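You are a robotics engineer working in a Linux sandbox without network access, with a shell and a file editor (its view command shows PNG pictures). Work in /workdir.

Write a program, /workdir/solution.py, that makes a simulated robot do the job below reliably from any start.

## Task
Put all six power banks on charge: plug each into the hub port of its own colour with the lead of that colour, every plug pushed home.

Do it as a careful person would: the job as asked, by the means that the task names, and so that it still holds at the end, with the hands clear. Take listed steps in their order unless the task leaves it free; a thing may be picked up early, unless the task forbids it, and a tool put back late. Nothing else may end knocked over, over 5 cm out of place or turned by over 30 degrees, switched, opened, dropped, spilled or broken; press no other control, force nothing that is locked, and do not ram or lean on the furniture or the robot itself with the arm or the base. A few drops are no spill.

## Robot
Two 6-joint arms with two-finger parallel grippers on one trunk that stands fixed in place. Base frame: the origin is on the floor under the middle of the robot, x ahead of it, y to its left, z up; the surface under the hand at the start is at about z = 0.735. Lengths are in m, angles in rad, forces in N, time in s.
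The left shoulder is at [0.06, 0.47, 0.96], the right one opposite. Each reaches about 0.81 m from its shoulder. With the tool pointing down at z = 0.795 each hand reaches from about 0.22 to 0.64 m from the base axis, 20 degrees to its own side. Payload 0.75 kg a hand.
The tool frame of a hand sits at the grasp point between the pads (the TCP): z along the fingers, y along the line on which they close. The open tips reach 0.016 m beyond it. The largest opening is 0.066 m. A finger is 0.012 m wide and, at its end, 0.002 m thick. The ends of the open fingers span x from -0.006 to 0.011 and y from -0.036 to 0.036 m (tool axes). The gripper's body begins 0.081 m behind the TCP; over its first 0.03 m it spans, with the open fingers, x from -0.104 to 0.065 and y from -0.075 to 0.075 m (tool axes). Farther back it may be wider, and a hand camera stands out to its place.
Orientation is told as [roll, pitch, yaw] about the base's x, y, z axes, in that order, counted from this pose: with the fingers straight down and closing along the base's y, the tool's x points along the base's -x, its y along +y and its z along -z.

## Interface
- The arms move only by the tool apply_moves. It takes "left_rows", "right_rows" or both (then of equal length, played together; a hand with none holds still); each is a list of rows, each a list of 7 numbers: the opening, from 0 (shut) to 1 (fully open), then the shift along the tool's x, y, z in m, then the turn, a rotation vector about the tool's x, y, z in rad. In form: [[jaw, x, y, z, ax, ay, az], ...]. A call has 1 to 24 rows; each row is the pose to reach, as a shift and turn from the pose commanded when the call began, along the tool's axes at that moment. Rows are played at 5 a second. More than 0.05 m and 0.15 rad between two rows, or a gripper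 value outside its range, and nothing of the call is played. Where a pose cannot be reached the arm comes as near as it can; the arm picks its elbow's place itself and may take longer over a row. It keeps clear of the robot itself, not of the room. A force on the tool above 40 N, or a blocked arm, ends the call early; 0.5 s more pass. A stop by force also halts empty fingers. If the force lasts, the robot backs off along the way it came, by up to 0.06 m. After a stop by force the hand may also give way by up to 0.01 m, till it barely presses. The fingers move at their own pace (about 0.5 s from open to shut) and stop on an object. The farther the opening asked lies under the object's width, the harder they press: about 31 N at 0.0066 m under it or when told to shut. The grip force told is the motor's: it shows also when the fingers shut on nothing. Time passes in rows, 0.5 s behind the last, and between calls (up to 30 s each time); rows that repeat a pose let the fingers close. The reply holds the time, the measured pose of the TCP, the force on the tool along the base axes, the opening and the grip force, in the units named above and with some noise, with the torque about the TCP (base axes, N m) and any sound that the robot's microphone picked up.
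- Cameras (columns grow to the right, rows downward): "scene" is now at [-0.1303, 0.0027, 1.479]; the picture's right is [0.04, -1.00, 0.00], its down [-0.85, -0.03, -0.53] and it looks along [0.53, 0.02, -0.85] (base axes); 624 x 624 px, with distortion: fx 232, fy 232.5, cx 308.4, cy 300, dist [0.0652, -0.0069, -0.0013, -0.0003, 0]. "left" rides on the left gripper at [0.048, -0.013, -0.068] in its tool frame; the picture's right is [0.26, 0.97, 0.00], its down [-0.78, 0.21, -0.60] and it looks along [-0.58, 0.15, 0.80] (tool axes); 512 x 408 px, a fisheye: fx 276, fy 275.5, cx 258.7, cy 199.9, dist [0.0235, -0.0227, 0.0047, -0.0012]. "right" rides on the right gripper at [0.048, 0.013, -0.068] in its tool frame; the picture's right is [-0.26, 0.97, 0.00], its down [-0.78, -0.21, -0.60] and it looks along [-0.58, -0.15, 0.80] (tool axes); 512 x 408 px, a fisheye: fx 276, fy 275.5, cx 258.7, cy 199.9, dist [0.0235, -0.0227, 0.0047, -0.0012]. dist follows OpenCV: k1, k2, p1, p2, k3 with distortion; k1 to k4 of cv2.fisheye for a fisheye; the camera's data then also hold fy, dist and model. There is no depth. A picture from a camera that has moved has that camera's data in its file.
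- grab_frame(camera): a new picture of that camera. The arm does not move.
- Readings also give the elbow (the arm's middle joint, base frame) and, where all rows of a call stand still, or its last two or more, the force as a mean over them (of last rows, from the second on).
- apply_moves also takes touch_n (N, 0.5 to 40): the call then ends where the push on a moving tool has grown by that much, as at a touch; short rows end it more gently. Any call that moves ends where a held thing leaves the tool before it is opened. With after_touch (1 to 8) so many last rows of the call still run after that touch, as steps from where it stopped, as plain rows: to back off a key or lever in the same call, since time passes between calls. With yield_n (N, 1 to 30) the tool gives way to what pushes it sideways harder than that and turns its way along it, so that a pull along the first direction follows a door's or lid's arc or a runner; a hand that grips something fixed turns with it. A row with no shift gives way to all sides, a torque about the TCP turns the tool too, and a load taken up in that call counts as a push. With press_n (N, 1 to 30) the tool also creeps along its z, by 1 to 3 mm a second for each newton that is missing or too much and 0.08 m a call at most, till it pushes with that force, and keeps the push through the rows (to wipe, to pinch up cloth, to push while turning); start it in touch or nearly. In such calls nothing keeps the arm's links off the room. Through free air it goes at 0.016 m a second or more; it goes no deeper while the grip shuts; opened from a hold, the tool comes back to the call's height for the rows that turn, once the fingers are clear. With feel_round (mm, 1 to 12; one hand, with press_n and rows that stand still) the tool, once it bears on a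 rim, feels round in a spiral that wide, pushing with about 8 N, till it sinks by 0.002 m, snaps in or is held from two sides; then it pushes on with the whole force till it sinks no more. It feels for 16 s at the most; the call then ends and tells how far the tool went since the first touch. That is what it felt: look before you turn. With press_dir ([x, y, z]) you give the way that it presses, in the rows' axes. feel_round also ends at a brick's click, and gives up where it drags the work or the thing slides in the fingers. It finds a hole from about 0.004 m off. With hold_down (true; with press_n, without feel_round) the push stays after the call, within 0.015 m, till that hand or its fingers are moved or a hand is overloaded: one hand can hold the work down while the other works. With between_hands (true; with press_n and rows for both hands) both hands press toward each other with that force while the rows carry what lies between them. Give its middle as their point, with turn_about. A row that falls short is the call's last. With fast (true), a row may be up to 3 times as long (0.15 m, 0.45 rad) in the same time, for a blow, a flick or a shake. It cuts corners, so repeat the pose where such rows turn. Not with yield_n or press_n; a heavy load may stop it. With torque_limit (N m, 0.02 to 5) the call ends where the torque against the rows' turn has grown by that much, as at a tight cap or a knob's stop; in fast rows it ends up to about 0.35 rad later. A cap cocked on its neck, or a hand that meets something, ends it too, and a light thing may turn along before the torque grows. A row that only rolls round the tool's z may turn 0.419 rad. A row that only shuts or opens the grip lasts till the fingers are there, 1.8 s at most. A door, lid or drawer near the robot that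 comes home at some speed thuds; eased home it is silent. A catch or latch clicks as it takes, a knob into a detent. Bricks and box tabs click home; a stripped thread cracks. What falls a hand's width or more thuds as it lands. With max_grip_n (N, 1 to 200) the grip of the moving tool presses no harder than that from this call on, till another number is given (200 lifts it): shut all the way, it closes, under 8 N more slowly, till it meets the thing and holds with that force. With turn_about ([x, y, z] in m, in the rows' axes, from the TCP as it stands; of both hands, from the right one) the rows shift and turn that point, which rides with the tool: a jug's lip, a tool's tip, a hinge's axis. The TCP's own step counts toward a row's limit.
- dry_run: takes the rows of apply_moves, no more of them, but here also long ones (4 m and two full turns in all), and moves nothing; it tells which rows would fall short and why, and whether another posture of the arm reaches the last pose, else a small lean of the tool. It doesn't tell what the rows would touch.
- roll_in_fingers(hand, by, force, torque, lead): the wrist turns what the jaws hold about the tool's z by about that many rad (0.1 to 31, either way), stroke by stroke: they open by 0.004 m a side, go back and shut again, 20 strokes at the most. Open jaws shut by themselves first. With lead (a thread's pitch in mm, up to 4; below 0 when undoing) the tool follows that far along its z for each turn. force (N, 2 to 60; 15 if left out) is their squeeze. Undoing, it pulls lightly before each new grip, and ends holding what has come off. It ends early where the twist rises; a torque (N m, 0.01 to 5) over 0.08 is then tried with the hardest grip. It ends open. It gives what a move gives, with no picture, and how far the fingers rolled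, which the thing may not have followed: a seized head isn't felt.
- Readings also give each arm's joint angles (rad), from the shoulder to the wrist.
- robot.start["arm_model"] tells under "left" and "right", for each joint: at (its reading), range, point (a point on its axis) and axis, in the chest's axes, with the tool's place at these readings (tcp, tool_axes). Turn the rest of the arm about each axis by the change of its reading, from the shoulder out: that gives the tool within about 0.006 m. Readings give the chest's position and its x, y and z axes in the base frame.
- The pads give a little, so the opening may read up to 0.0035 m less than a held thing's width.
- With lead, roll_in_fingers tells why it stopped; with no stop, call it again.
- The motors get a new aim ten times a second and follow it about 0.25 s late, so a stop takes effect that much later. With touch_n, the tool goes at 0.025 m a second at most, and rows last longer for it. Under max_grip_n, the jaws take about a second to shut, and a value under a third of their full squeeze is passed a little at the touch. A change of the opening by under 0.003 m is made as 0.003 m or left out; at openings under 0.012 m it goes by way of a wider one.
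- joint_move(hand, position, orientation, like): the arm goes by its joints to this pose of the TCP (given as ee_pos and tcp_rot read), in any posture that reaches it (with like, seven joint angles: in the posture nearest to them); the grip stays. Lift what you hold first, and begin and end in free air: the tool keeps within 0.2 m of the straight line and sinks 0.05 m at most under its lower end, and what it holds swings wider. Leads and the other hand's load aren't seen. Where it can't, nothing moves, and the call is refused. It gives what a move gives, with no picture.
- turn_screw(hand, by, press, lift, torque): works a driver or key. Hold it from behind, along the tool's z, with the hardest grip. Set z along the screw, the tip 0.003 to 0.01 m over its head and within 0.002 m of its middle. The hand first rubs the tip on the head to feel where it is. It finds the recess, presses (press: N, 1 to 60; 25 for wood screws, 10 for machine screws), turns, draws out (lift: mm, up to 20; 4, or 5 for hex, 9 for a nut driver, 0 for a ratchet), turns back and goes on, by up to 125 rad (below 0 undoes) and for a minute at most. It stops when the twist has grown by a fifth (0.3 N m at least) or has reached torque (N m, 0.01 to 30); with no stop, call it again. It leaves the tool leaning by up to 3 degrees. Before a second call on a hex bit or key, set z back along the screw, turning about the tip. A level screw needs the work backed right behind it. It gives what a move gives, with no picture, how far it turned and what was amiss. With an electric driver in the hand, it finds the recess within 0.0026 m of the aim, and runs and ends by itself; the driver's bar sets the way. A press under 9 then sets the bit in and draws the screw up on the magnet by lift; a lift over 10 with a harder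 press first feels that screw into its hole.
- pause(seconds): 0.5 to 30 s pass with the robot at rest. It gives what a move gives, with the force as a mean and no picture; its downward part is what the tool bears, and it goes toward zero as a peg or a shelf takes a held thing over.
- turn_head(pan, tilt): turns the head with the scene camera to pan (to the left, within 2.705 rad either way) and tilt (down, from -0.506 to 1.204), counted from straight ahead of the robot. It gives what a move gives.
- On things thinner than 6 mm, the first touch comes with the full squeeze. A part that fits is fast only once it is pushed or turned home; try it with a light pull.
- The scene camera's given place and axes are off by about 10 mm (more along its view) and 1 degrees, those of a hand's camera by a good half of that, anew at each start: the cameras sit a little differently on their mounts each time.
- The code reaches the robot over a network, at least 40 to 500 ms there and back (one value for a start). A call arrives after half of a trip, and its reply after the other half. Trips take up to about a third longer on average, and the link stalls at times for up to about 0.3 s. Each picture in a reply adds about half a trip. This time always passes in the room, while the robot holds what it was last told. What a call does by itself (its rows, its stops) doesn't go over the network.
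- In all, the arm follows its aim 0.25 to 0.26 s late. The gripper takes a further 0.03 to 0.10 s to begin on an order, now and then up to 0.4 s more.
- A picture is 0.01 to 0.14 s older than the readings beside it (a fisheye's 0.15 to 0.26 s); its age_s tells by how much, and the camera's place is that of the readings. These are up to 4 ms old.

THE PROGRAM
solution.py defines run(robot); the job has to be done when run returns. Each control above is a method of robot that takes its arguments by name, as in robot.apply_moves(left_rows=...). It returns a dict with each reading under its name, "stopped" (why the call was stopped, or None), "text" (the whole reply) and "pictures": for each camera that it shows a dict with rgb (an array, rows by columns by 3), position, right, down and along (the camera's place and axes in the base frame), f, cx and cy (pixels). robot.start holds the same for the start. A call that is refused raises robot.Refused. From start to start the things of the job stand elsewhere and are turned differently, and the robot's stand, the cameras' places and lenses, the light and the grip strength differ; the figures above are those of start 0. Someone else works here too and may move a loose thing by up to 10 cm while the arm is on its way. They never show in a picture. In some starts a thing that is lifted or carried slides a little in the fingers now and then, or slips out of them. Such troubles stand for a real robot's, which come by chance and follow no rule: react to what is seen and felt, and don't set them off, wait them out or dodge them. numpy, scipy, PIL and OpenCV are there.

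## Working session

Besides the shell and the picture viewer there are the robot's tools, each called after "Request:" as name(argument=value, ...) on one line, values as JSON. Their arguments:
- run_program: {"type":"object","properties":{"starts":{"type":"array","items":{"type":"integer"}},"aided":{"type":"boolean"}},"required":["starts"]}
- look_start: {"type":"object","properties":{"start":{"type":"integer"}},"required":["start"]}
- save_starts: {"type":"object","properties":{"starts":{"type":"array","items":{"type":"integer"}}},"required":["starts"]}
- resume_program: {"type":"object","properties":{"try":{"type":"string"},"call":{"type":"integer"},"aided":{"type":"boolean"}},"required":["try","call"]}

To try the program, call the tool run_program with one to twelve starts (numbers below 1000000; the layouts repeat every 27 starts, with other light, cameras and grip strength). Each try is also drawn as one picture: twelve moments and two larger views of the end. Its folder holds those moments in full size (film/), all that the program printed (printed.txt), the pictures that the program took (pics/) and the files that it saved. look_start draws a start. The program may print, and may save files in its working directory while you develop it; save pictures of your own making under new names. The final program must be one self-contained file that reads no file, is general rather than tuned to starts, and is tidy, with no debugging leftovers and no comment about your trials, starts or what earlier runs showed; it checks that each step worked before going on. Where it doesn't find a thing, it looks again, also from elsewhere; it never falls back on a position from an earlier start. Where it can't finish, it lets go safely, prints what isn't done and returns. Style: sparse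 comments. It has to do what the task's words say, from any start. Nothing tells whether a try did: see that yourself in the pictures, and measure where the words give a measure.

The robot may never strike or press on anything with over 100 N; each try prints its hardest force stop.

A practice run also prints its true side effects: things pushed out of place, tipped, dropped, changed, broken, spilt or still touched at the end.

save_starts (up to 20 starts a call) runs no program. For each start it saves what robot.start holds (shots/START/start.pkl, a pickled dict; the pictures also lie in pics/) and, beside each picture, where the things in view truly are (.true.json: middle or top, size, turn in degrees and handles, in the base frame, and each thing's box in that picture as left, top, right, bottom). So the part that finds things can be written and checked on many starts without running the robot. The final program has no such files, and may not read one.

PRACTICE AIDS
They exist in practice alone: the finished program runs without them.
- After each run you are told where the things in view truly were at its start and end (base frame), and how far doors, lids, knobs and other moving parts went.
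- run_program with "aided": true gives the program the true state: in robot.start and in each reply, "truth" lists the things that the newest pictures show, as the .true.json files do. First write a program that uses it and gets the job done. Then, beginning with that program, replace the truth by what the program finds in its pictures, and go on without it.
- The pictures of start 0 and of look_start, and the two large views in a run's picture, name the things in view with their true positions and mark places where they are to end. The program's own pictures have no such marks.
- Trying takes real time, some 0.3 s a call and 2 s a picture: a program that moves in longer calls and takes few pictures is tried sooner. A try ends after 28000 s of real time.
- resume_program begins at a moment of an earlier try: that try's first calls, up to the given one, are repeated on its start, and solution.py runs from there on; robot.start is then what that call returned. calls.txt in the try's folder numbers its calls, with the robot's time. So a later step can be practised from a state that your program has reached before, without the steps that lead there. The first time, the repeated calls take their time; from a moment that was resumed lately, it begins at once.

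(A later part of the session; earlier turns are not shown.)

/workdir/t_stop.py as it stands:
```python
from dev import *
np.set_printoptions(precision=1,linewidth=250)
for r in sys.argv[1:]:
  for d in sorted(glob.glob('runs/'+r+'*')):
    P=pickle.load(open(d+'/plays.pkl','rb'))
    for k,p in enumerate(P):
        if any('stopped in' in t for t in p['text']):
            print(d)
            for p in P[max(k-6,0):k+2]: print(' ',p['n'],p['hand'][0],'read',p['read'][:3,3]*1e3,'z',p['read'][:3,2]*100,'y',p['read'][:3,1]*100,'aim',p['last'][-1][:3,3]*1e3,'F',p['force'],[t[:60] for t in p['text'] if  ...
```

Request:
run_program(starts=[19,10,20,21,22,0,1,3])

```text
start 19: the program ran to its end; ended at 1561 s after 896 calls; force stops 2, the hardest at 40 N; side effects: none; picture: runs/037_start19/film.png
truly, at the start (base frame, m): short red lead middle [0.491, 0.275, 0.737]; wide red plug middle [0.55, 0.336, 0.739], turned -58.0 degrees; narrow red plug middle [0.572, 0.303, 0.739], turned -58.0 degrees; short yellow lead middle [0.481, 0.193, 0.737]; wide yellow plug middle [0.556, 0.233, 0.739], turned -75.0 degrees; narrow yellow plug middle [0.567, 0.195, 0.739], turned -75.0 degrees; short green lead middle [0.487, 0.446, 0.737]; wide green plug middle [0.572, 0.44, 0.739], turned -108.0 degrees; narrow green plug middle [0.56, 0.402, 0.739], turned -108.0 degrees; short blue lead middle [0.48, -0.244, 0.737]; wide blue plug middle [0.563, -0.264, 0.739], turned -117.0 degrees; narrow blue plug middle [0.546, -0.3, 0.739], turned -117.0 degrees; short pink lead middle [0.249, -0.481, 0.737]; wide pink plug middle [0.325, -0.441, 0.739], turned -76.0 degrees; narrow pink plug middle [0.335, -0.479, 0.739], turned -76.0 degrees; short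 white lead middle [0.373, -0.35, 0.737]
truly, at the end (base frame, m): short red lead middle [0.382, 0.08, 0.78]; wide red plug middle [0.43, 0.115, 0.763], turned -86.0 degrees; narrow red plug middle [0.483, 0.091, 0.808], turned -86.0 degrees; short yellow lead middle [0.386, 0.024, 0.781]; wide yellow plug middle [0.434, 0.06, 0.763], turned -86.0 degrees; narrow yellow plug middle [0.487, 0.035, 0.808], turned -86.0 degrees; short green lead middle [0.389, -0.032, 0.779]; wide green plug middle [0.437, 0.004, 0.763], turned -87.0 degrees; narrow green plug middle [0.491, -0.022, 0.808], turned -86.0 degrees; short blue lead middle [0.393, -0.087, 0.779]; wide blue plug middle [0.441, -0.052, 0.763], turned -87.0 degrees; narrow blue plug middle [0.494, -0.077, 0.808], turned -86.0 degrees; short pink lead middle [0.396, -0.144, 0.78]; wide pink plug middle [0.445, -0.108, 0.763], turned -86.0 degrees; narrow pink plug middle [0.496, -0.133, 0.808], turned -86.0 degrees; short white lead middle [0.401, -0.201, 0.783]
 [ 0.1 -0.2 -0.1]
[890]  seat s 80 0.85 p 51 0.89 [-0.6  0.2  0.1] [-0.3  0.7 -0.4]
[892]  seat s 57 0.97 p 45 0.87 [-0.6  0.3  0.2] [-0.3  1.5 -0.3]
CHECKED 12 892
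                                                                                                                                                                                                                                                                                                                                                                                                                                                                                                                                                                                                                                                                                                                                                                                                                                                                                                                                                                                                                                                                                                                                                                                                                                                                                                                                                                                                                                                                                                                                                                                                                                                                                                                                                                                                                                                                                                                                                                                                                                                                                                                                                                                                                                                                                                                                                                                            
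RESULT 12 home; tries 23 missing

start 10: the program ran to its end; ended at 1215 s after 746 calls; force stops 0; side effects: none; picture: runs/037_start10/film.png
truly, at the start (base frame, m): short red lead middle [0.311, 0.322, 0.737]; wide red plug middle [0.389, 0.358, 0.739], turned -79.0 degrees; narrow red plug middle [0.397, 0.319, 0.739], turned -79.0 degrees; short yellow lead middle [0.243, 0.179, 0.736]; wide yellow plug middle [0.304, 0.239, 0.739], turned -59.0 degrees; narrow yellow plug middle [0.325, 0.205, 0.739], turned -59.0 degrees; short green lead middle [0.496, 0.357, 0.737]; wide green plug middle [0.555, 0.419, 0.739], turned -57.0 degrees; narrow green plug middle [0.577, 0.386, 0.739], turned -57.0 degrees; short blue lead middle [0.444, -0.364, 0.737]; wide blue plug middle [0.52, -0.325, 0.739], turned -76.0 degrees; narrow blue plug middle [0.53, -0.364, 0.739], turned -76.0 degrees; short pink lead middle [0.342, -0.428, 0.737]; wide pink plug middle [0.427, -0.437, 0.739], turned -110.0 degrees; narrow pink plug middle [0.414, -0.475, 0.739], turned -110.0 degrees; short white lead middle [0.465, -0.176, 0.737]
truly, at the end (base frame, m): short red lead middle [0.389, 0.155, 0.776]; wide red plug middle [0.439, 0.187, 0.763], turned -92.0 degrees; narrow red plug middle [0.49, 0.156, 0.808], turned -91.0 degrees; short yellow lead middle [0.385, 0.101, 0.781]; wide yellow plug middle [0.437, 0.131, 0.763], turned -92.0 degrees; narrow yellow plug middle [0.488, 0.1, 0.808], turned -92.0 degrees; short green lead middle [0.384, 0.045, 0.782]; wide green plug middle [0.436, 0.075, 0.763], turned -92.0 degrees; narrow green plug middle [0.486, 0.044, 0.808], turned -91.0 degrees; short blue lead middle [0.382, -0.011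, 0.779]; wide blue plug middle [0.434, 0.019, 0.763], turned -92.0 degrees; narrow blue plug middle [0.484, -0.011, 0.808], turned -92.0 degrees; short pink lead middle [0.38, -0.068, 0.78]; wide pink plug middle [0.432, -0.038, 0.763], turned -92.0 degrees; narrow pink plug middle [0.482, -0.067, 0.809], turned -92.0 degrees; short white lead middle [0.379, -0.125, 0.782]
[-0.  -0.3 -1. ]
[740]  seat s 106 0.91 p 44 0.80 [-0.3 -0.   0.1] [-0.1  0.1 -0.2]
[742]  seat s 70 0.99 p 46 0.88 [-0.5  0.   0.2] [-0.1  0.6 -0.1]
CHECKED 12 742
                                                                                                                                                                                                                                                                                                                                                                                                                                                                                                                                                                                                                                                                                                                                                                                                                                                                                                                                                                                                                                                                                                                                                                                                                                                                                                                                                                                                                                                                                                                                                                                                                                                                                                                                                                                                                                                                                                                                  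                                                                                                                                                                                                                                                                                                                                                                                                                                                          
RESULT 12 home; tries 19 missing

start 20: the program ran to its end; ended at 1233 s after 719 calls; force stops 0; side effects: none; picture: runs/037_start20/film.png
truly, at the start (base frame, m): short red lead middle [0.47, 0.295, 0.737]; wide red plug middle [0.533, 0.352, 0.739], turned -61.0 degrees; narrow red plug middle [0.553, 0.318, 0.739], turned -61.0 degrees; short yellow lead middle [0.297, 0.266, 0.737]; wide yellow plug middle [0.372, 0.308, 0.739], turned -75.0 degrees; narrow yellow plug middle [0.384, 0.269, 0.739], turned -75.0 degrees; short green lead middle [0.473, 0.466, 0.737]; wide green plug middle [0.557, 0.448, 0.739], turned -116.0 degrees; narrow green plug middle [0.54, 0.412, 0.739], turned -116.0 degrees; short blue lead middle [0.511, -0.216, 0.737]; wide blue plug middle [0.59, -0.249, 0.739], turned -127.0 degrees; narrow blue plug middle [0.567, -0.282, 0.739], turned -127.0 degrees; short pink lead middle [0.373, -0.347, 0.737]; wide pink plug middle [0.458, -0.351, 0.739], turned -107.0 degrees; narrow pink plug middle [0.447, -0.39, 0.739], turned -107.0 degrees; short white lead middle [0.352, -0.196, 0.737]
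truly, at the end (base frame, m): short red lead middle [0.399, 0.195, 0.779]; wide red plug middle [0.453, 0.223, 0.763], turned -97.0 degrees; narrow red plug middle [0.501, 0.188, 0.808], turned -96.0 degrees; short yellow lead middle [0.393, 0.141, 0.78]; wide yellow plug middle [0.447, 0.167, 0.763], turned -97.0 degrees; narrow yellow plug middle [0.495, 0.133, 0.808], turned -96.0 degrees; short green lead middle [0.387, 0.086, 0.778]; wide green plug middle [0.44, 0.112, 0.763], turned -97.0 degrees; narrow green plug middle [0.488, 0.078, 0.808], turned -96.0 degrees; short blue lead middle [0.38, 0.03, 0.78]; wide blue plug middle [0.434, 0.056, 0.763], turned -97.0 degrees; narrow blue plug middle [0.482, 0.022, 0.808], turned -96.0 degrees; short pink lead middle [0.373, -0.026, 0.78]; wide pink plug middle [0.427, 0.0, 0.763], turned -97.0 degrees; narrow pink plug middle [0.475, -0.033, 0.808], turned -97.0 degrees; short white lead middle [0.368, -0.085, 0.781]
[-0.2 -0.9 -1. ]
[713]  seat s 102 0.89 p 53 0.93 [-0.5  0.   0.1] [-0.1  0.7 -0.3]
[715]  seat s 53 1.00 p 36 0.69 [-0.2  0.2  0.1] [-0.1  0.6 -0.3]
CHECKED 12 715
                                                                                                                                                                                                                                                                                                                                                                                                                                                                                                                                                                                                                                                                                                                                                                                                                                                                                                                                                                                                                                                                                                                                                                                                                                                                                           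                                                                                                                                                                                                                                                                                                                                                                                                                                                                                                                                                                                                                                                                                                                                                                                                                                                                                                                                                                                                                                                                                                 
RESULT 12 home; tries 18 missing

start 21: the program ran to its end; ended at 1490 s after 914 calls; force stops 0; side effects: none; picture: runs/037_start21/film.png
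truly, at the start (base frame, m): short red lead middle [0.393, 0.295, 0.737]; wide red plug middle [0.45, 0.36, 0.739], turned -54.0 degrees; narrow red plug middle [0.473, 0.328, 0.739], turned -55.0 degrees; short yellow lead middle [0.363, 0.214, 0.737]; wide yellow plug middle [0.439, 0.25, 0.739], turned -75.0 degrees; narrow yellow plug middle [0.445, 0.229, 0.739], turned -70.0 degrees; short green lead middle [0.288, 0.4, 0.737]; wide green plug middle [0.369, 0.428, 0.739], turned -85.0 degrees; narrow green plug middle [0.373, 0.388, 0.739], turned -85.0 degrees; short blue lead middle [0.437, -0.401, 0.737]; wide blue plug middle [0.5, -0.342, 0.739], turned -61.0 degrees; narrow blue plug middle [0.519, -0.377, 0.739], turned -62.0 degrees; short pink lead middle [0.391, -0.445, 0.739]; wide pink plug middle [0.476, -0.442, 0.74], turned -99.0 degrees; narrow pink plug middle [0.469, -0.478, 0.739], turned -103.0 degrees; short white lead middle [0.318, -0.219, 0.737]
truly, at the end (base frame, m): short red lead middle [0.39, 0.12, 0.778]; wide red plug middle [0.44, 0.155, 0.763], turned -87.0 degrees; narrow red plug middle [0.491, 0.129, 0.808], turned -86.0 degrees; short yellow lead middle [0.393, 0.064, 0.78]; wide yellow plug middle [0.442, 0.099, 0.763], turned -87.0 degrees; narrow yellow plug middle [0.495, 0.073, 0.808], turned -87.0 degrees; short green lead middle [0.397, 0.008, 0.777]; wide green plug middle [0.445, 0.043, 0.763], turned -87.0 degrees; narrow green plug middle [0.498, 0.017, 0.808], turned -87.0 degrees; short blue lead middle [0.398, -0.046, 0.778]; wide blue plug middle [0.448, -0.013, 0.763], turned -87.0 degrees; narrow blue plug middle [0.5, -0.038, 0.808], turned -87.0 degrees; short pink lead middle [0.401, -0.099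, 0.777]; wide pink plug middle [0.451, -0.069, 0.763], turned -87.0 degrees; narrow pink plug middle [0.504, -0.094, 0.808], turned -87.0 degrees; short white lead middle [0.406, -0.161, 0.781]
 [-0.  -0.8 -0.4]
[908]  seat s 85 0.93 p 62 0.95 [-0.6 -0.   0.1] [-0.2  0.4  0.1]
[910]  seat s 45 1.00 p 37 0.71 [-0.6  0.1  0.1] [-0.   0.5 -0.4]
CHECKED 12 910
                                                                                                                                                                                                                                                                                                                                                                                                                                                                                                                                                                                                                                                                                                                                                                                                                                                                                                                                                                                                                                                                                                                                                                                                                                                                                                                                                                                                                                                                                                                                                                                                                                                                                                                                                                                                                                                                                                                                                                                                                                                                                                                        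                                                                                                                                                                                                                                                                    
RESULT 12 home; tries 25 missing

start 22: the program ran to its end; ended at 1253 s after 749 calls; force stops 0; side effects: none; picture: runs/037_start22/film.png
truly, at the start (base frame, m): short red lead middle [0.438, 0.259, 0.737]; wide red plug middle [0.523, 0.26, 0.739], turned -103.0 degrees; narrow red plug middle [0.515, 0.221, 0.739], turned -103.0 degrees; short yellow lead middle [0.281, 0.008, 0.737]; wide yellow plug middle [0.355, 0.051, 0.739], turned -74.0 degrees; narrow yellow plug middle [0.367, 0.013, 0.739], turned -74.0 degrees; short green lead middle [0.514, 0.324, 0.737]; wide green plug middle [0.598, 0.309, 0.739], turned -114.0 degrees; narrow green plug middle [0.582, 0.272, 0.739], turned -114.0 degrees; short blue lead middle [0.491, -0.412, 0.738]; wide blue plug middle [0.569, -0.376, 0.739], turned -110.0 degrees; narrow blue plug middle [0.556, -0.414, 0.739], turned -110.0 degrees; short pink lead middle [0.445, -0.523, 0.737]; wide pink plug middle [0.523, -0.487, 0.739], turned -80.0 degrees; narrow pink plug middle [0.531, -0.526, 0.739], turned -80.0 degrees; short white lead middle [0.414, -0.458, 0.737]
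truly, at the end (base frame, m): short red lead middle [0.38, -0.014, 0.786]; wide red plug middle [0.43, 0.019, 0.763], turned -87.0 degrees; narrow red plug middle [0.482, -0.007, 0.808], turned -87.0 degrees; short yellow lead middle [0.383, -0.071, 0.779]; wide yellow plug middle [0.432, -0.037, 0.763], turned -87.0 degrees; narrow yellow plug middle [0.485, -0.063, 0.808], turned -87.0 degrees; short green lead middle [0.385, -0.127, 0.785]; wide green plug middle [0.435, -0.093, 0.763], turned -87.0 degrees; narrow green plug middle [0.487, -0.118, 0.808], turned -88.0 degrees; short blue lead middle [0.425, -0.201, 0.781]; wide blue plug middle [0.438, -0.149, 0.763], turned -88.0 degrees; narrow blue plug middle [0.491, -0.174, 0.809], turned -87.0 degrees; short pink lead middle [0.391, -0.24, 0.78]; wide pink plug middle [0.441, -0.205, 0.763], turned -87.0 degrees; narrow pink plug middle [0.492, -0.23, 0.808], turned -88.0 degrees; short white lead middle [0.395, -0.297, 0.783]
 [-0.3 -1.2 -1. ]
[743]  seat s 95 0.92 p 63 0.95 [-0.3  0.1  0.1] [-0.2 -0.4  0.3]
[745]  seat s 45 0.96 p 38 0.72 [-0.7  0.   0.1] [-0.  -0.2 -0.1]
CHECKED 12 745
                                                                                                                                                                                                                                                                                                                                                                                                                                                                                                                                                                                                                                                                                                                                                                                                                                                                                                                                                                                                                                                                                                                                                                                                                                                                            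                                                                                                                                                                                                                                                                                                                                                                                                                                                                                                                                                                                                                                                                                                                                                                                                                                                                                                                                                                                                                                                                                                                
RESULT 12 home; tries 19 missing

start 0: the program ran to its end; ended at 1161 s after 709 calls; force stops 0; side effects: none; picture: runs/037_start0/film.png
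truly, at the start (base frame, m): short red lead middle [0.46, 0.337, 0.737]; wide red plug middle [0.535, 0.378, 0.739], turned -75.0 degrees; narrow red plug middle [0.546, 0.34, 0.739], turned -75.0 degrees; short yellow lead middle [0.275, 0.21, 0.737]; wide yellow plug middle [0.348, 0.255, 0.739], turned -71.0 degrees; narrow yellow plug middle [0.361, 0.217, 0.739], turned -71.0 degrees; short green lead middle [0.428, 0.53, 0.737]; wide green plug middle [0.512, 0.513, 0.739], turned -115.0 degrees; narrow green plug middle [0.495, 0.477, 0.739], turned -115.0 degrees; short blue lead middle [0.455, -0.352, 0.738]; wide blue plug middle [0.515, -0.29, 0.74], turned -57.0 degrees; narrow blue plug middle [0.536, -0.324, 0.739], turned -59.0 degrees; short pink lead middle [0.508, -0.287, 0.737]; wide pink plug middle [0.591, -0.269, 0.739], turned -92.0 degrees; narrow pink plug middle [0.591, -0.309, 0.739], turned -91.0 degrees; short white lead middle [0.353, -0.184, 0.737]
truly, at the end (base frame, m): short red lead middle [0.379, 0.207, 0.779]; wide red plug middle [0.433, 0.233, 0.763], turned -97.0 degrees; narrow red plug middle [0.48, 0.198, 0.808], turned -97.0 degrees; short yellow lead middle [0.371, 0.152, 0.779]; wide yellow plug middle [0.426, 0.178, 0.763], turned -97.0 degrees; narrow yellow plug middle [0.473, 0.142, 0.808], turned -97.0 degrees; short green lead middle [0.364, 0.097, 0.78]; wide green plug middle [0.419, 0.122, 0.763], turned -97.0 degrees; narrow green plug middle [0.466, 0.087, 0.808], turned -97.0 degrees; short blue lead middle [0.357, 0.041, 0.779]; wide blue plug middle [0.411, 0.067, 0.763], turned -97.0 degrees; narrow blue plug middle [0.458, 0.032, 0.808], turned -97.0 degrees; short pink lead middle [0.35, -0.014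, 0.78]; wide pink plug middle [0.404, 0.011, 0.763], turned -97.0 degrees; narrow pink plug middle [0.452, -0.023, 0.809], turned -97.0 degrees; short white lead middle [0.344, -0.074, 0.78]
 [ 0.1 -0.  -0.4]
[703]  seat s 85 0.94 p 57 0.92 [-0.4 -0.1  0.1] [-0.2  0.6  0.3]
[705]  seat s 48 1.00 p 43 0.81 [-0.7  0.1  0.1] [-0.   0.7 -0.3]
CHECKED 12 705
                                                                                                                                                                                                                                                                                                                                                                                                                                                                                                                                                                                                                                                                                                                                                                                                                                                                                                                                                                                                                                                                                                                                                                                                                                                                                                                                                                                                                                                                                                                                                                                                                                                                                                                                                                                                                                                                                                                                                                                                                                                                                                                           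                                                                                                                                                                                                                                                                 
RESULT 12 home; tries 19 missing

start 1: the program ran to its end; ended at 1459 s after 904 calls; force stops 0; side effects: none; picture: runs/037_start1/film.png
truly, at the start (base frame, m): short red lead middle [0.455, 0.231, 0.737]; wide red plug middle [0.541, 0.234, 0.739], turned -102.0 degrees; narrow red plug middle [0.533, 0.194, 0.739], turned -102.0 degrees; short yellow lead middle [0.272, 0.06, 0.737]; wide yellow plug middle [0.341, 0.111, 0.739], turned -67.0 degrees; narrow yellow plug middle [0.357, 0.074, 0.739], turned -67.0 degrees; short green lead middle [0.407, 0.31, 0.737]; wide green plug middle [0.487, 0.343, 0.739], turned -82.0 degrees; narrow green plug middle [0.493, 0.303, 0.739], turned -82.0 degrees; short blue lead middle [0.467, -0.271, 0.737]; wide blue plug middle [0.55, -0.289, 0.739], turned -116.0 degrees; narrow blue plug middle [0.534, -0.325, 0.739], turned -116.0 degrees; short pink lead middle [0.496, -0.521, 0.737]; wide pink plug middle [0.561, -0.465, 0.739], turned -63.0 degrees; narrow pink plug middle [0.58, -0.501, 0.739], turned -63.0 degrees; short white lead middle [0.312, -0.116, 0.737]
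truly, at the end (base frame, m): short red lead middle [0.412, 0.07, 0.778]; wide red plug middle [0.459, 0.106, 0.763], turned -86.0 degrees; narrow red plug middle [0.513, 0.082, 0.808], turned -85.0 degrees; short yellow lead middle [0.416, 0.015, 0.778]; wide yellow plug middle [0.464, 0.05, 0.763], turned -86.0 degrees; narrow yellow plug middle [0.517, 0.026, 0.808], turned -85.0 degrees; short green lead middle [0.432, -0.043, 0.762]; wide green plug middle [0.468, -0.006, 0.763], turned -86.0 degrees; narrow green plug middle [0.521, -0.029, 0.808], turned -88.0 degrees; short blue lead middle [0.426, -0.093, 0.767]; wide blue plug middle [0.472, -0.062, 0.763], turned -86.0 degrees; narrow blue plug middle [0.525, -0.085, 0.808], turned -86.0 degrees; short pink lead middle [0.428, -0.153, 0.778]; wide pink plug middle [0.477, -0.118, 0.763], turned -85.0 degrees; narrow pink plug middle [0.53, -0.141, 0.808], turned -85.0 degrees; short white lead middle [0.436, -0.213, 0.777]
 [ 0.3  0.4 -0.3]
[898]  seat s 87 0.94 p 67 0.96 [-0.3 -0.2  0.1] [ 0.  -1.  -0.3]
[900]  seat s 52 1.00 p 45 0.85 [-0.4 -0.2  0.2] [-0.1 -0.2  0. ]
CHECKED 12 900
                                                                                                                                                                                                                                                                                                                                                                                                                                                                                                                                                                                                                                                                                                                                                                                                                                                                                                                                                                                                                                                                                                                                                                                                                                                                               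                                                                                                                                                                                                                                                                                                                                                                                                                                                                                                                                                                                                                                                                                                                                                                                                                                                                                                                                                                                                                                                                                                             
RESULT 12 home; tries 22 missing

start 3: the program ran to its end; ended at 1168 s after 791 calls; force stops 0; side effects: none; picture: runs/037_start3/film.png
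truly, at the start (base frame, m): short red lead middle [0.284, 0.246, 0.737]; wide red plug middle [0.367, 0.267, 0.739], turned -90.0 degrees; narrow red plug middle [0.368, 0.227, 0.739], turned -90.0 degrees; short yellow lead middle [0.354, 0.155, 0.737]; wide yellow plug middle [0.433, 0.188, 0.739], turned -81.0 degrees; narrow yellow plug middle [0.44, 0.148, 0.739], turned -81.0 degrees; short green lead middle [0.272, 0.315, 0.737]; wide green plug middle [0.341, 0.365, 0.739], turned -68.0 degrees; narrow green plug middle [0.357, 0.328, 0.739], turned -68.0 degrees; short blue lead middle [0.437, -0.429, 0.737]; wide blue plug middle [0.52, -0.413, 0.739], turned -93.0 degrees; narrow blue plug middle [0.519, -0.453, 0.739], turned -93.0 degrees; short pink lead middle [0.288, -0.473, 0.737]; wide pink plug middle [0.373, -0.476, 0.739], turned -106.0 degrees; narrow pink plug middle [0.363, -0.514, 0.739], turned -106.0 degrees; short white lead middle [0.242, -0.24, 0.737]
truly, at the end (base frame, m): short red lead middle [0.276, 0.242, 0.737]; wide red plug middle [0.352, 0.262, 0.739], turned -92.0 degrees; narrow red plug middle [0.366, 0.226, 0.739], turned -92.0 degrees; short yellow lead middle [0.355, 0.154, 0.737]; wide yellow plug middle [0.436, 0.184, 0.739], turned -81.0 degrees; narrow yellow plug middle [0.439, 0.153, 0.739], turned -79.0 degrees; short green lead middle [0.352, -0.054, 0.775]; wide green plug middle [0.407, -0.035, 0.763], turned -101.0 degrees; narrow green plug middle [0.452, -0.071, 0.809], turned -101.0 degrees; short blue lead middle [0.34, -0.113, 0.784]; wide blue plug middle [0.396, -0.09, 0.763], turned -101.0 degrees; narrow blue plug middle [0.441, -0.127, 0.809], turned -101.0 degrees; short pink lead middle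 [0.288, -0.473, 0.737]; wide pink plug middle [0.373, -0.476, 0.739], turned -106.0 degrees; narrow pink plug middle [0.363, -0.514, 0.739], turned -106.0 degrees; short white lead middle [0.276, -0.339, 0.737]
276.] -0
[759]  tug shift -8,-7 0.71 width 1.4 [-1.1  1.7  0.8] [-1.3 -1.8  6.6]
  lifted [0. 0. 0.] [-0.2  1.2 -7.3]
STEP wide white plug 787
                                                                                                                                                                                                                                                                                                                                                                                                                                                                                                                                                                                                                                                                                                                                                                                                                                                                                                                                                                                                                                                                                                                                                                                                                                                                                                                                                                                                                                                                                                                                                                                                                                                                                                                                                                                                                                                                                                                                                                                                                                                                                                                             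                                                                                                                                                                                                                                                               
RESULT 4 home; tries 29 missing rW rN yW yN pW pN wW wN
```

```bash
cd /workdir; python3 summ.py 037_start3 | cut -c1-200; python3 summ.py 037_start19 037_start10 037_start21 037_start22 037_start1 037_start20 037_start0 -q | grep -v "FERRY.*STEP .W$" | grep -v "NOTE draw\|CHECKED\|EDGE\|SLID al[234] push<[^>]*>\* seat([^)]*) HOME" | cut -c1-250; python3 t_stop.py 037_start19 | cut -c1-200
```

```text
== 037_start3
 !! [24] EDGE [200. 202.]
 L53T [45] FERRY red left 26 [-50 64] -0 -4,0 0.82 width 0.0 !! [47] missed the red cord
 L53T [71] FERRY red left 26 [-50 79] -0 -6,0 0.79 width 0.0 !! [73] missed the red cord
 L54T  !! [97] NOTE draw wide red plug 0.11 0.00 [29.2  6.7] bend [231.9 257.3 737. ]
 !! [97] NOTE draw narrow red plug 0.21 0.00 [29.9 -2.9] bend [231.9 257.3 737. ]
[97] rW c0.11 l 0.0 RELAY: m1 n.99 !! [101] something is in the way of the left hand
 L54T [106] FERRY red left 28 [-50 79] -0 -5,0 0.94 width 0.0 !! [108] missed the red cord
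 L55T [131] FERRY red left 26 [-50 64] -0 !! [133] something is in the way of the left hand
 L55T  !! [138] NOTE draw wide red plug 0.09 0.00 [43.5 11.6] bend [228.7 253.1 737. ]
 !! [138] NOTE draw narrow red plug 0.24 0.00 [44.9 -3. ] bend [228.7 253.1 737. ]
[138] rN c0.24 l 0.12 RELAY: m.98 n1 !! [142] something is in the way of the left hand
 L56T [147] FERRY yellow left 28 [-65 23] -0 !! [149] something is in the way of the left hand
 L56T [154] FERRY yellow left 28 [-65 23] -0 !! [156] something is in the way of the left hand
 L56T  !! [161] NOTE draw wide yellow plug 0.07 0.00 [28.2 10.3] bend [307.1 158.6 737. ]
 !! [161] NOTE draw narrow yellow plug 0.33 0.00 [28.3  9.8] bend [307.1 158.6 737. ]
[161] yW c0.07 l 0.35 RELAY: m1 n.67 !! [165] something is in the way of the left hand
 L56T [170] FERRY yellow left 28 [-65 23] -0 !! [172] something is in the way of the left hand
 L54T [177] FERRY yellow left 26 [-65 23] -0 !! [179] something is in the way of the left hand
 L56T  !! [184] NOTE draw wide yellow plug 0.08 0.00 [28.3 10. ] bend [308.4 160.3 737. ]
 !! [184] NOTE draw narrow yellow plug 0.26 0.00 [42.7 14.1] bend [308.4 160.3 737. ]
[184] yN c0.26 l 0.65 RELAY: m1 n1 !! [188] something is in the way of the left hand
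 L55T [193] FERRY green left 27 [-65 -18] 17 SHORT ["left hand out of reach, approached as far as the arm can: row  !! [193] the left hand was stopped
 L55T [199] FERRY green left 26 [-65 -33] 17 -13,5 0.73 width 0.0 !! [201] missed the green cord
 L55T  !! [222] NOTE draw wide green plug 0.29 0.00 [49.7 33.6] bend [227.6 311.4 737. ]
 !! [222] NOTE draw narrow green plug 0.26 0.00 [43.4 11.8] bend [227.6 311.4 737. ]
[222] gN c0.26 l 0.0 RELAY: m.99 n.97 o.73 STEP gN
 L55T [240] FERRY green left 25 [-65 -33] -17 -6,-16 0.96 width 2.4 STEP gW
 L56T [270] FERRY green right 28 [-50 -48] -0 -11,-19 0.92 width 2.5 STEP gW
 L54T [300] gW c0.00 r 0.45: m1 n.79 o.69 al6 push<18.0,9.6>* seat(60,0.98,0.6) HOME gW
[344] gN c0.00 r 0.45: m1 n.78 o.70 SLID al3 push<9.5,1.9> al6 push<20.0,14.2> al4 push<1.5,11.9> SLID al3 push<1.5,11.8> seat(5,0.10,-5.7) seat(6,0.11,-4.) seat(5,0.10,-4.4) seat(6,0.11,-4.3) seat(5,
[463] TUG gN right 10 0,-3 1.00 width 0.0 !! [465] missed the green cord
 seat(59,1.00,0.2) seat(6,0.11,-4.2) seat(5,0.10,-4.6) seat(6,0.11,-4.3) seat(6,0.12,-5.7)[522] TUG gN right 3 -11,8 0.95 width 1.4 STEP gN
 seat(6,0.11,-4.4) seat(5,0.10,-4.4) seat(6,0.12,-4.6) seat(5,0.10,-5.7)[550] gN c0.00 r 0.45: m1 n.81 o.60 al2 push<16.0,8.9>* seat(45,0.90,1.5) HOME gN
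 L53T  !! [584] NOTE draw wide blue plug 0.12 0.00 [29.8  3.4] bend [ 383.5 -442.3  737. ]
 !! [584] NOTE draw narrow blue plug 0.12 0.00 [29.3 -6.5] bend [ 383.5 -442.3  737. ]
[584] bW c0.12 r 0.12 RELAY: m1 n.95 o.90 STEP bW
 L53T  !! [603] NOTE draw wide blue plug 0.19 0.00 [44.9 -3. ] bend [ 393.  -425.4  737. ]
 !! [603] NOTE draw narrow blue plug 0.02 0.00 [ 27.9 -11.1] bend [ 393.  -425.4  737. ]
[603] bN c0.02 r 0.12 RELAY: m1 n.90 o.95 STEP bN
 L54T [622] FERRY blue right 29 [ -50 -104] -0 0,9 0.94 width 1.5 STEP bW
 L56T [652] bW c0.00 r 0.45: m1 n.85 o.65 al5 push<18.0,6.5>* seat(61,1.00,0.6) HOME bW
[698] bN c0.00 r 0.45: m1 n.79 o.72 al4 push<16.0,8.1>* seat(46,0.92,0.5) HOME bN
 L54T  !! [735] NOTE white is in the lane of pink
 L54T  !! [737] NOTE draw wide white plug 1.01 0.00 [ 28.1 -10.6] bend [ 200.4 -228.7  737. ]
 !! [737] NOTE draw narrow white plug 0.61 0.00 [ 46.6 -37.8] bend [ 200.4 -228.7  737. ]
[737] wN c0.61 r 0.45 RELAY: m.91 n.84 o.85 STEP wN
 L54T  !! [755] NOTE white is in the lane of pink
 L56T [757] FERRY white right 29 [ 10 -276] -0 -8,-7 0.71 width 1.4 STEP wW
RESULT 4 home; tries 29 missing rW rN yW yN pW pN wW wN
== 037_start19
 L56T [196] yW c0.00 l 0.45: m1 n.89 o.83 al2 push<9.5,2.9> al2 push<16.0,11.3>* seat(53,0.90,0.5) HOME yW
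[249] yN c0.26 l 0.55: m1 n.98 o.76 SLID al2 push<22.0,-0.2> al3 push<14.0,7.7>* seat(47,0.98,-0.8) HOME yN
 L55T  !! [434] NOTE white lies on blue
[562] pN c0.49 r 0.0 RELAY: m.98 n.92 o.94 STEP pN
 L54T [605] pW c0.08 r 0.35: m.97 n.85 o.85 SLID al5 push<16.0,9.6>* seat(62,1.00,-0.2) HOME pW
[736] wN c0.00 r 0.45: m.79 n.49 !! [740] lost sight of the narrow white plug
 seat(48,0.86,-0.4)[746] wN c0.00 r 0.45: m.82 n.56 o.65 SLID al4 SHORT ['stops so far: 1, the hardest at 40 N', 'stopped in row 3 (left !! [771] the right hand was stopped
[790] wN c0.00 r 0.45: m.82 n.78 o.71 SHORT ['stops so far: 2, the hardest at 40 N', 'stopped in row 13 (lef !! [804] the left hand was stopped
[822] wN c0.00 r 0.45: m.86 n.65 o.56 SLID al8 push<9.5,5.5>* seat(41,0.79,0.) HOME wN
RESULT 12 home; tries 23 missing
== 037_start10
 L56T  !! [57] NOTE yellow is in the lane of red
[59] yN c0.28 l 0.35 RELAY: m1 n.96 o.98 STEP yN
 L55T  !! [76] NOTE yellow is in the lane of red
 L54T  !! [498] NOTE white is in the lane of pink
RESULT 12 home; tries 19 missing
== 037_start21
[173] yW c0.08 l 0.35 RELAY: m1 n.89 o.78 STEP yW
[308] gN c0.19 l 0.0 RELAY: m1 n1 o.83 STEP gN
 L53T  !! [424] NOTE pink lies on blue
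[426] pW c0.10 r 0.12 RELAY: m.99 n1 o.99 STEP pW
 L52T  !! [444] NOTE pink lies on blue
[446] pN c1.70 r 0.12 RELAY: m.98 n.98 o.91 STEP pN
 L55T  !! [465] NOTE pink lies on blue
 L54T  !! [493] NOTE pink lies on blue
 L54T  !! [620] NOTE white is in the lane of pink
 L55T  !! [682] NOTE white is in the lane of pink
[842] wN c0.00 r 0.45: m.87 n.76 o.75 SLID SLID al5 push<14.0,8.2>* seat(39,0.75,0.4) HOME wN
RESULT 12 home; tries 25 missing
== 037_start22
 L56T  !! [49] NOTE yellow is in the lane of red
[51] yW c0.05 l 0.35 RELAY: m.99 n.87 o.68 STEP yW
 L56T  !! [68] NOTE yellow is in the lane of red
RESULT 12 home; tries 19 missing
== 037_start1
 L54T  !! [47] NOTE yellow is in the lane of red
 L56T  !! [82] NOTE yellow is in the lane of red
 L54T [138] rW c0.00 l 0.45: m1 n.83 o.71 al3 push<9.5,0.8> al2 push<16.0,11.3>* seat(59,1.00,0.1) HOME rW
 L55T  !! [231] NOTE white is in the lane of yellow
 L56T  !! [233] NOTE yellow lies on white
 L56T  !! [259] NOTE white is in the lane of yellow
[372] gN c0.05 l 0.25 RELAY: m1 n.95 o.89 STEP gN
[715] wN c0.00 r 0.45: m.87 n.85 o.85 SLID al3 push<9.5,0.3> SLID al4 push<16.0,14.1> SLID SLID SLID SLID al2 push<7.0,15.3> seat(6,0.11,-4.) seat(8,0.15,-5.) seat(7,0.12,-5.2) seat(6,0.11,-4.6) seat(9,0.18,1.1) STEP wN
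[811] TUG wN right 6 0,-4 0.97 width 1.6 STEP wN
RESULT 12 home; tries 22 missing
== 037_start20
 L55T  !! [41] NOTE yellow is in the lane of red
[43] yW c0.78 l 0.12 RELAY: m.98 n.99 o.86 STEP yW
 L56T  !! [59] NOTE yellow is in the lane of red
RESULT 12 home; tries 18 missing
== 037_start0
 L55T  !! [45] NOTE yellow is in the lane of red
[47] yN c0.06 l 0.35 RELAY: m1 n.95 o1 STEP yN
 L55T  !! [63] NOTE yellow is in the lane of red
[339] gN c0.16 l 0.35: m1 n.98 o.85 al2 push<14.0,3.7> al2 push<16.0,10.5>* seat(50,1.00,0.2) HOME gN
[477] pN c0.05 r 0.35 RELAY: m1 n1 o.96 STEP pN
RESULT 12 home; tries 19 missing
runs/037_start19
  761 l read [518.9 -15.1 846.5] z [ 45.1 -32.6 -83.1] y [70.9 69.6 11.2] aim [517.3 -13.4 842.4] F [ 2.  -1.4  4.1] []
  762 l read [519.4  -9.5 828.9] z [ 44.6 -31.  -83.9] y [70.8 69.6 11.9] aim [508.3  -3.9 802.5] F [-2.2  3.3 16.7] []
  764 r read [ 480.6 -204.2  818.5] z [ 39.6   1.5 -91.8] y [ -0.9 100.    1.3] aim [ 482.4 -206.   817. ] F [-8.4 -5.6  0.9] []
  766 r read [ 484.8 -203.8  817.6] z [ 39.2   2.1 -92. ] y [ -1.5 100.    1.7] aim [ 489.7 -206.1  817.4] F [-11.8  -7.4   3.1] []
  768 r read [ 484.7 -203.2  816.2] z [ 38.5   1.7 -92.3] y [ -1.4 100.    1.3] aim [ 492.6 -206.3  818.3] F [-14.6  -7.    3.7] []
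  770 r read [ 484.7 -204.3  816.5] z [ 38.1   2.2 -92.4] y [ -1.8 100.    1.7] aim [ 495.8 -206.7  819.9] F [-18.7  -9.4   2.9] []
  772 r read [ 484.4 -202.9  818.1] z [ 36.8   2.3 -93. ] y [ -1.9 100.    1.8] aim [ 497.2 -205.8  824.2] F [1.9 1.  1.2] ['stopped in row 3 (left hand): the force on the tool passed i']
  773 l read [521.   -6.1 823.3] z [ 44.1 -30.7 -84.3] y [70.8 69.7 11.7] aim [518.7  -4.9 819.7] F [ 7.2 -7.8  3.8] []
runs/037_start19
  797 r read [ 413.4 -288.6  753.2] z [ 29.4 -25.3 -92.2] y [57.3 81.9 -4.2] aim [ 417.7 -284.3  762.9] F [ 1.9  1.6 -4.7] []
  799 r read [ 414.2 -288.6  753.3] z [ 29.8 -25.5 -92. ] y [57.7 81.6 -3.9] aim [ 417.7 -284.3  762.9] F [ 3.2  2.2 -1.3] []
  800 r read [ 398.6 -208.5  824. ] z [ 38.4   1.1 -92.3] y [ -2.2 100.    0.3] aim [ 401.8 -203.   829.1] F [-6.4 -5.1  2.5] []
  802 r read [ 468.4 -206.8  818.2] z [ 37.5   0.6 -92.7] y [ -1.7 100.   -0. ] aim [ 472.3 -203.7  825.1] F [-8.4 -5.5  2. ] []
  803 l read [515.8 -13.6 870.1] z [ 44.4 -31.4 -83.9] y [71.3 69.2 11.8] aim [518.7 -15.2 880.8] F [-8.2 10.   2.3] []
  805 l read [518.8 -15.5 844.7] z [ 45.1 -32.5 -83.1] y [71.  69.5 11.4] aim [521.1 -16.3 852. ] F [0.6 0.1 4.3] []
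  806 l read [518.4  -4.8 821.9] z [ 43.7 -30.2 -84.7] y [70.6 69.8 11.6] aim [512.8  -7.1 813.5] F [-2.4  1.7 16.5] ['stopped in row 13 (left hand): the force on the tool passed ']
  807 l read [519.2  -5.8 823.6] z [ 44.4 -30.3 -84.3] y [70.6 69.7 12.1] aim [520.9  -5.8 829.1] F [ 1.4 -1.2 -2.5] []
```

```bash
cd /workdir; ls; cp -r src tmp/src_037; wc -l src/*.py xlib.py build.py; cat build.py; cat xlib.py
```

```text
an1.py
an10.py
an11.py
an12.py
an13.py
an2.py
an3.py
an4.py
an5.py
an6.py
an7.py
an8.py
an9.py
ba0.py
ba1.py
ba2.py
ba3.py
ba4.py
build.py
cam.py
colstat.py
dev.py
e1.py
e2.py
e3.py
e4.py
e5.py
e6.py
ed.py
edge0.py
exp1.py
exp2.py
exp3.py
exp4.py
exp5.py
exp6.py
fing0.py
fing1.py
fing2.py
kin.py
lay.py
lib0.py
lint.py
mont.py
pics
plat.py
res.py
runs
shots
solution.py
src
start0
summ.py
t_al.py
t_close.py
t_cord.py
t_cord2.py
t_cord3.py
t_end.py
t_f.py
t_ferry.py
t_hold.py
t_hub.py
t_land.py
t_lay.py
t_line.py
t_mask.py
t_near.py
t_out.py
t_ov.py
t_ov2.py
t_ov3.py
t_ov4.py
t_ov5.py
t_pl.py
t_plan.py
t_plat.py
t_plat2.py
t_plat3.py
t_plat4.py
t_play.py
t_port.py
t_port2.py
t_post.py
t_side.py
t_slide.py
t_st.py
t_stop.py
t_v.py
t_w.py
t_w2.py
t_w3.py
t_w4.py
t_w5.py
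tmp
v1.py
w0.py
x_hair.py
x_plat.py
x_plat2.py
xferry.py
xlib.py
   183 src/a_base.py
   137 src/b_fit.py
    64 src/b_hand.py
    89 src/c_station.py
   146 src/c_tplug.py
    83 src/c_ucord.py
   209 src/d_arm.py
    51 src/e_room.py
   320 src/f_plan.py
   892 src/g_job.py
     8 src/h_run.py
    34 xlib.py
     4 build.py
  2220 total
import glob,sys
src=''.join(open(f).read() for f in sorted(glob.glob('/workdir/src/*.py')))
for f in sys.argv[1:]: src+='\n'+open(f).read()
open('/workdir/solution.py','w').write(src)


import pickle, traceback
np.set_printoptions(suppress=True,linewidth=250,precision=1)
PLAYS=[]; CALLS=[0]; SHOTS=[]; LIMIT=[24]; SCENE=False; JOB=[None]
def log(*a): print(*a)
class Rec:
    def __init__(s,r): s.r=r; s.start=r.start; s.Refused=r.Refused
    def __getattr__(s,name):
        f=getattr(s.r,name)
        def g(**kw):
            CALLS[0]+=1; return f(**kw)
        return g
def show(T): return '%s %s'%(T[:3,3]*1e3,rotvec(T)/DEG)
def shot(a,tag,margin=2):
    p=a.look(margin); j=JOB[0]
    SHOTS.append(dict(tag=tag,n=CALLS[0],hand=a.hand,cam=p.cam,tool=a.tool,read=a.read,mount=a.mount,width=a.width,lens=(p.f,p.c,p.k),S=j.station,home=set(j.home),offered=set(j.offered),told=p.told))
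    print('[%d]'%CALLS[0],end='')
    return p
def txt(a): return [l for l in a.reply['text'].split('\n') if not l.startswith(('left_','right_','chest','head','time','left j','right j'))]
_play=Arm.play
def play(self,aims,jaw=None,**how):
    try: _play(self,aims,jaw,**how)
    finally:
        r=self.reply; h=self.hand
        PLAYS.append(dict(n=CALLS[0],hand=h,aim=self.aim,read=self.read,q=self.q,lag=self.lag,force=self.force,ft=r[h+'_ft_force'],torque=r[h+'_torque'],J=self.forward(self.q)[1],raw=r[h+'_joint angles'],text=txt(self),last=aims[-3:],keys=[k for k in r if 'mean' in k]))
Arm.play=play
def run(robot):
    job=JOB[0]=Job(Rec(robot))
    try: job.work(); job.finish()
    except Exception: traceback.print_exc(file=__import__('sys').stdout)
    finally:
        pickle.dump(SHOTS,open('shots.pkl','wb')); pickle.dump(PLAYS,open('plays.pkl','wb'))
        print(' '*2300); print('RESULT',len(job.home),'home; tries',sum(job.tries.values()),'missing',' '.join(COLOURS[k[0]][0]+'WN'[k[1]] for k in KEYS if k not in job.home))
```

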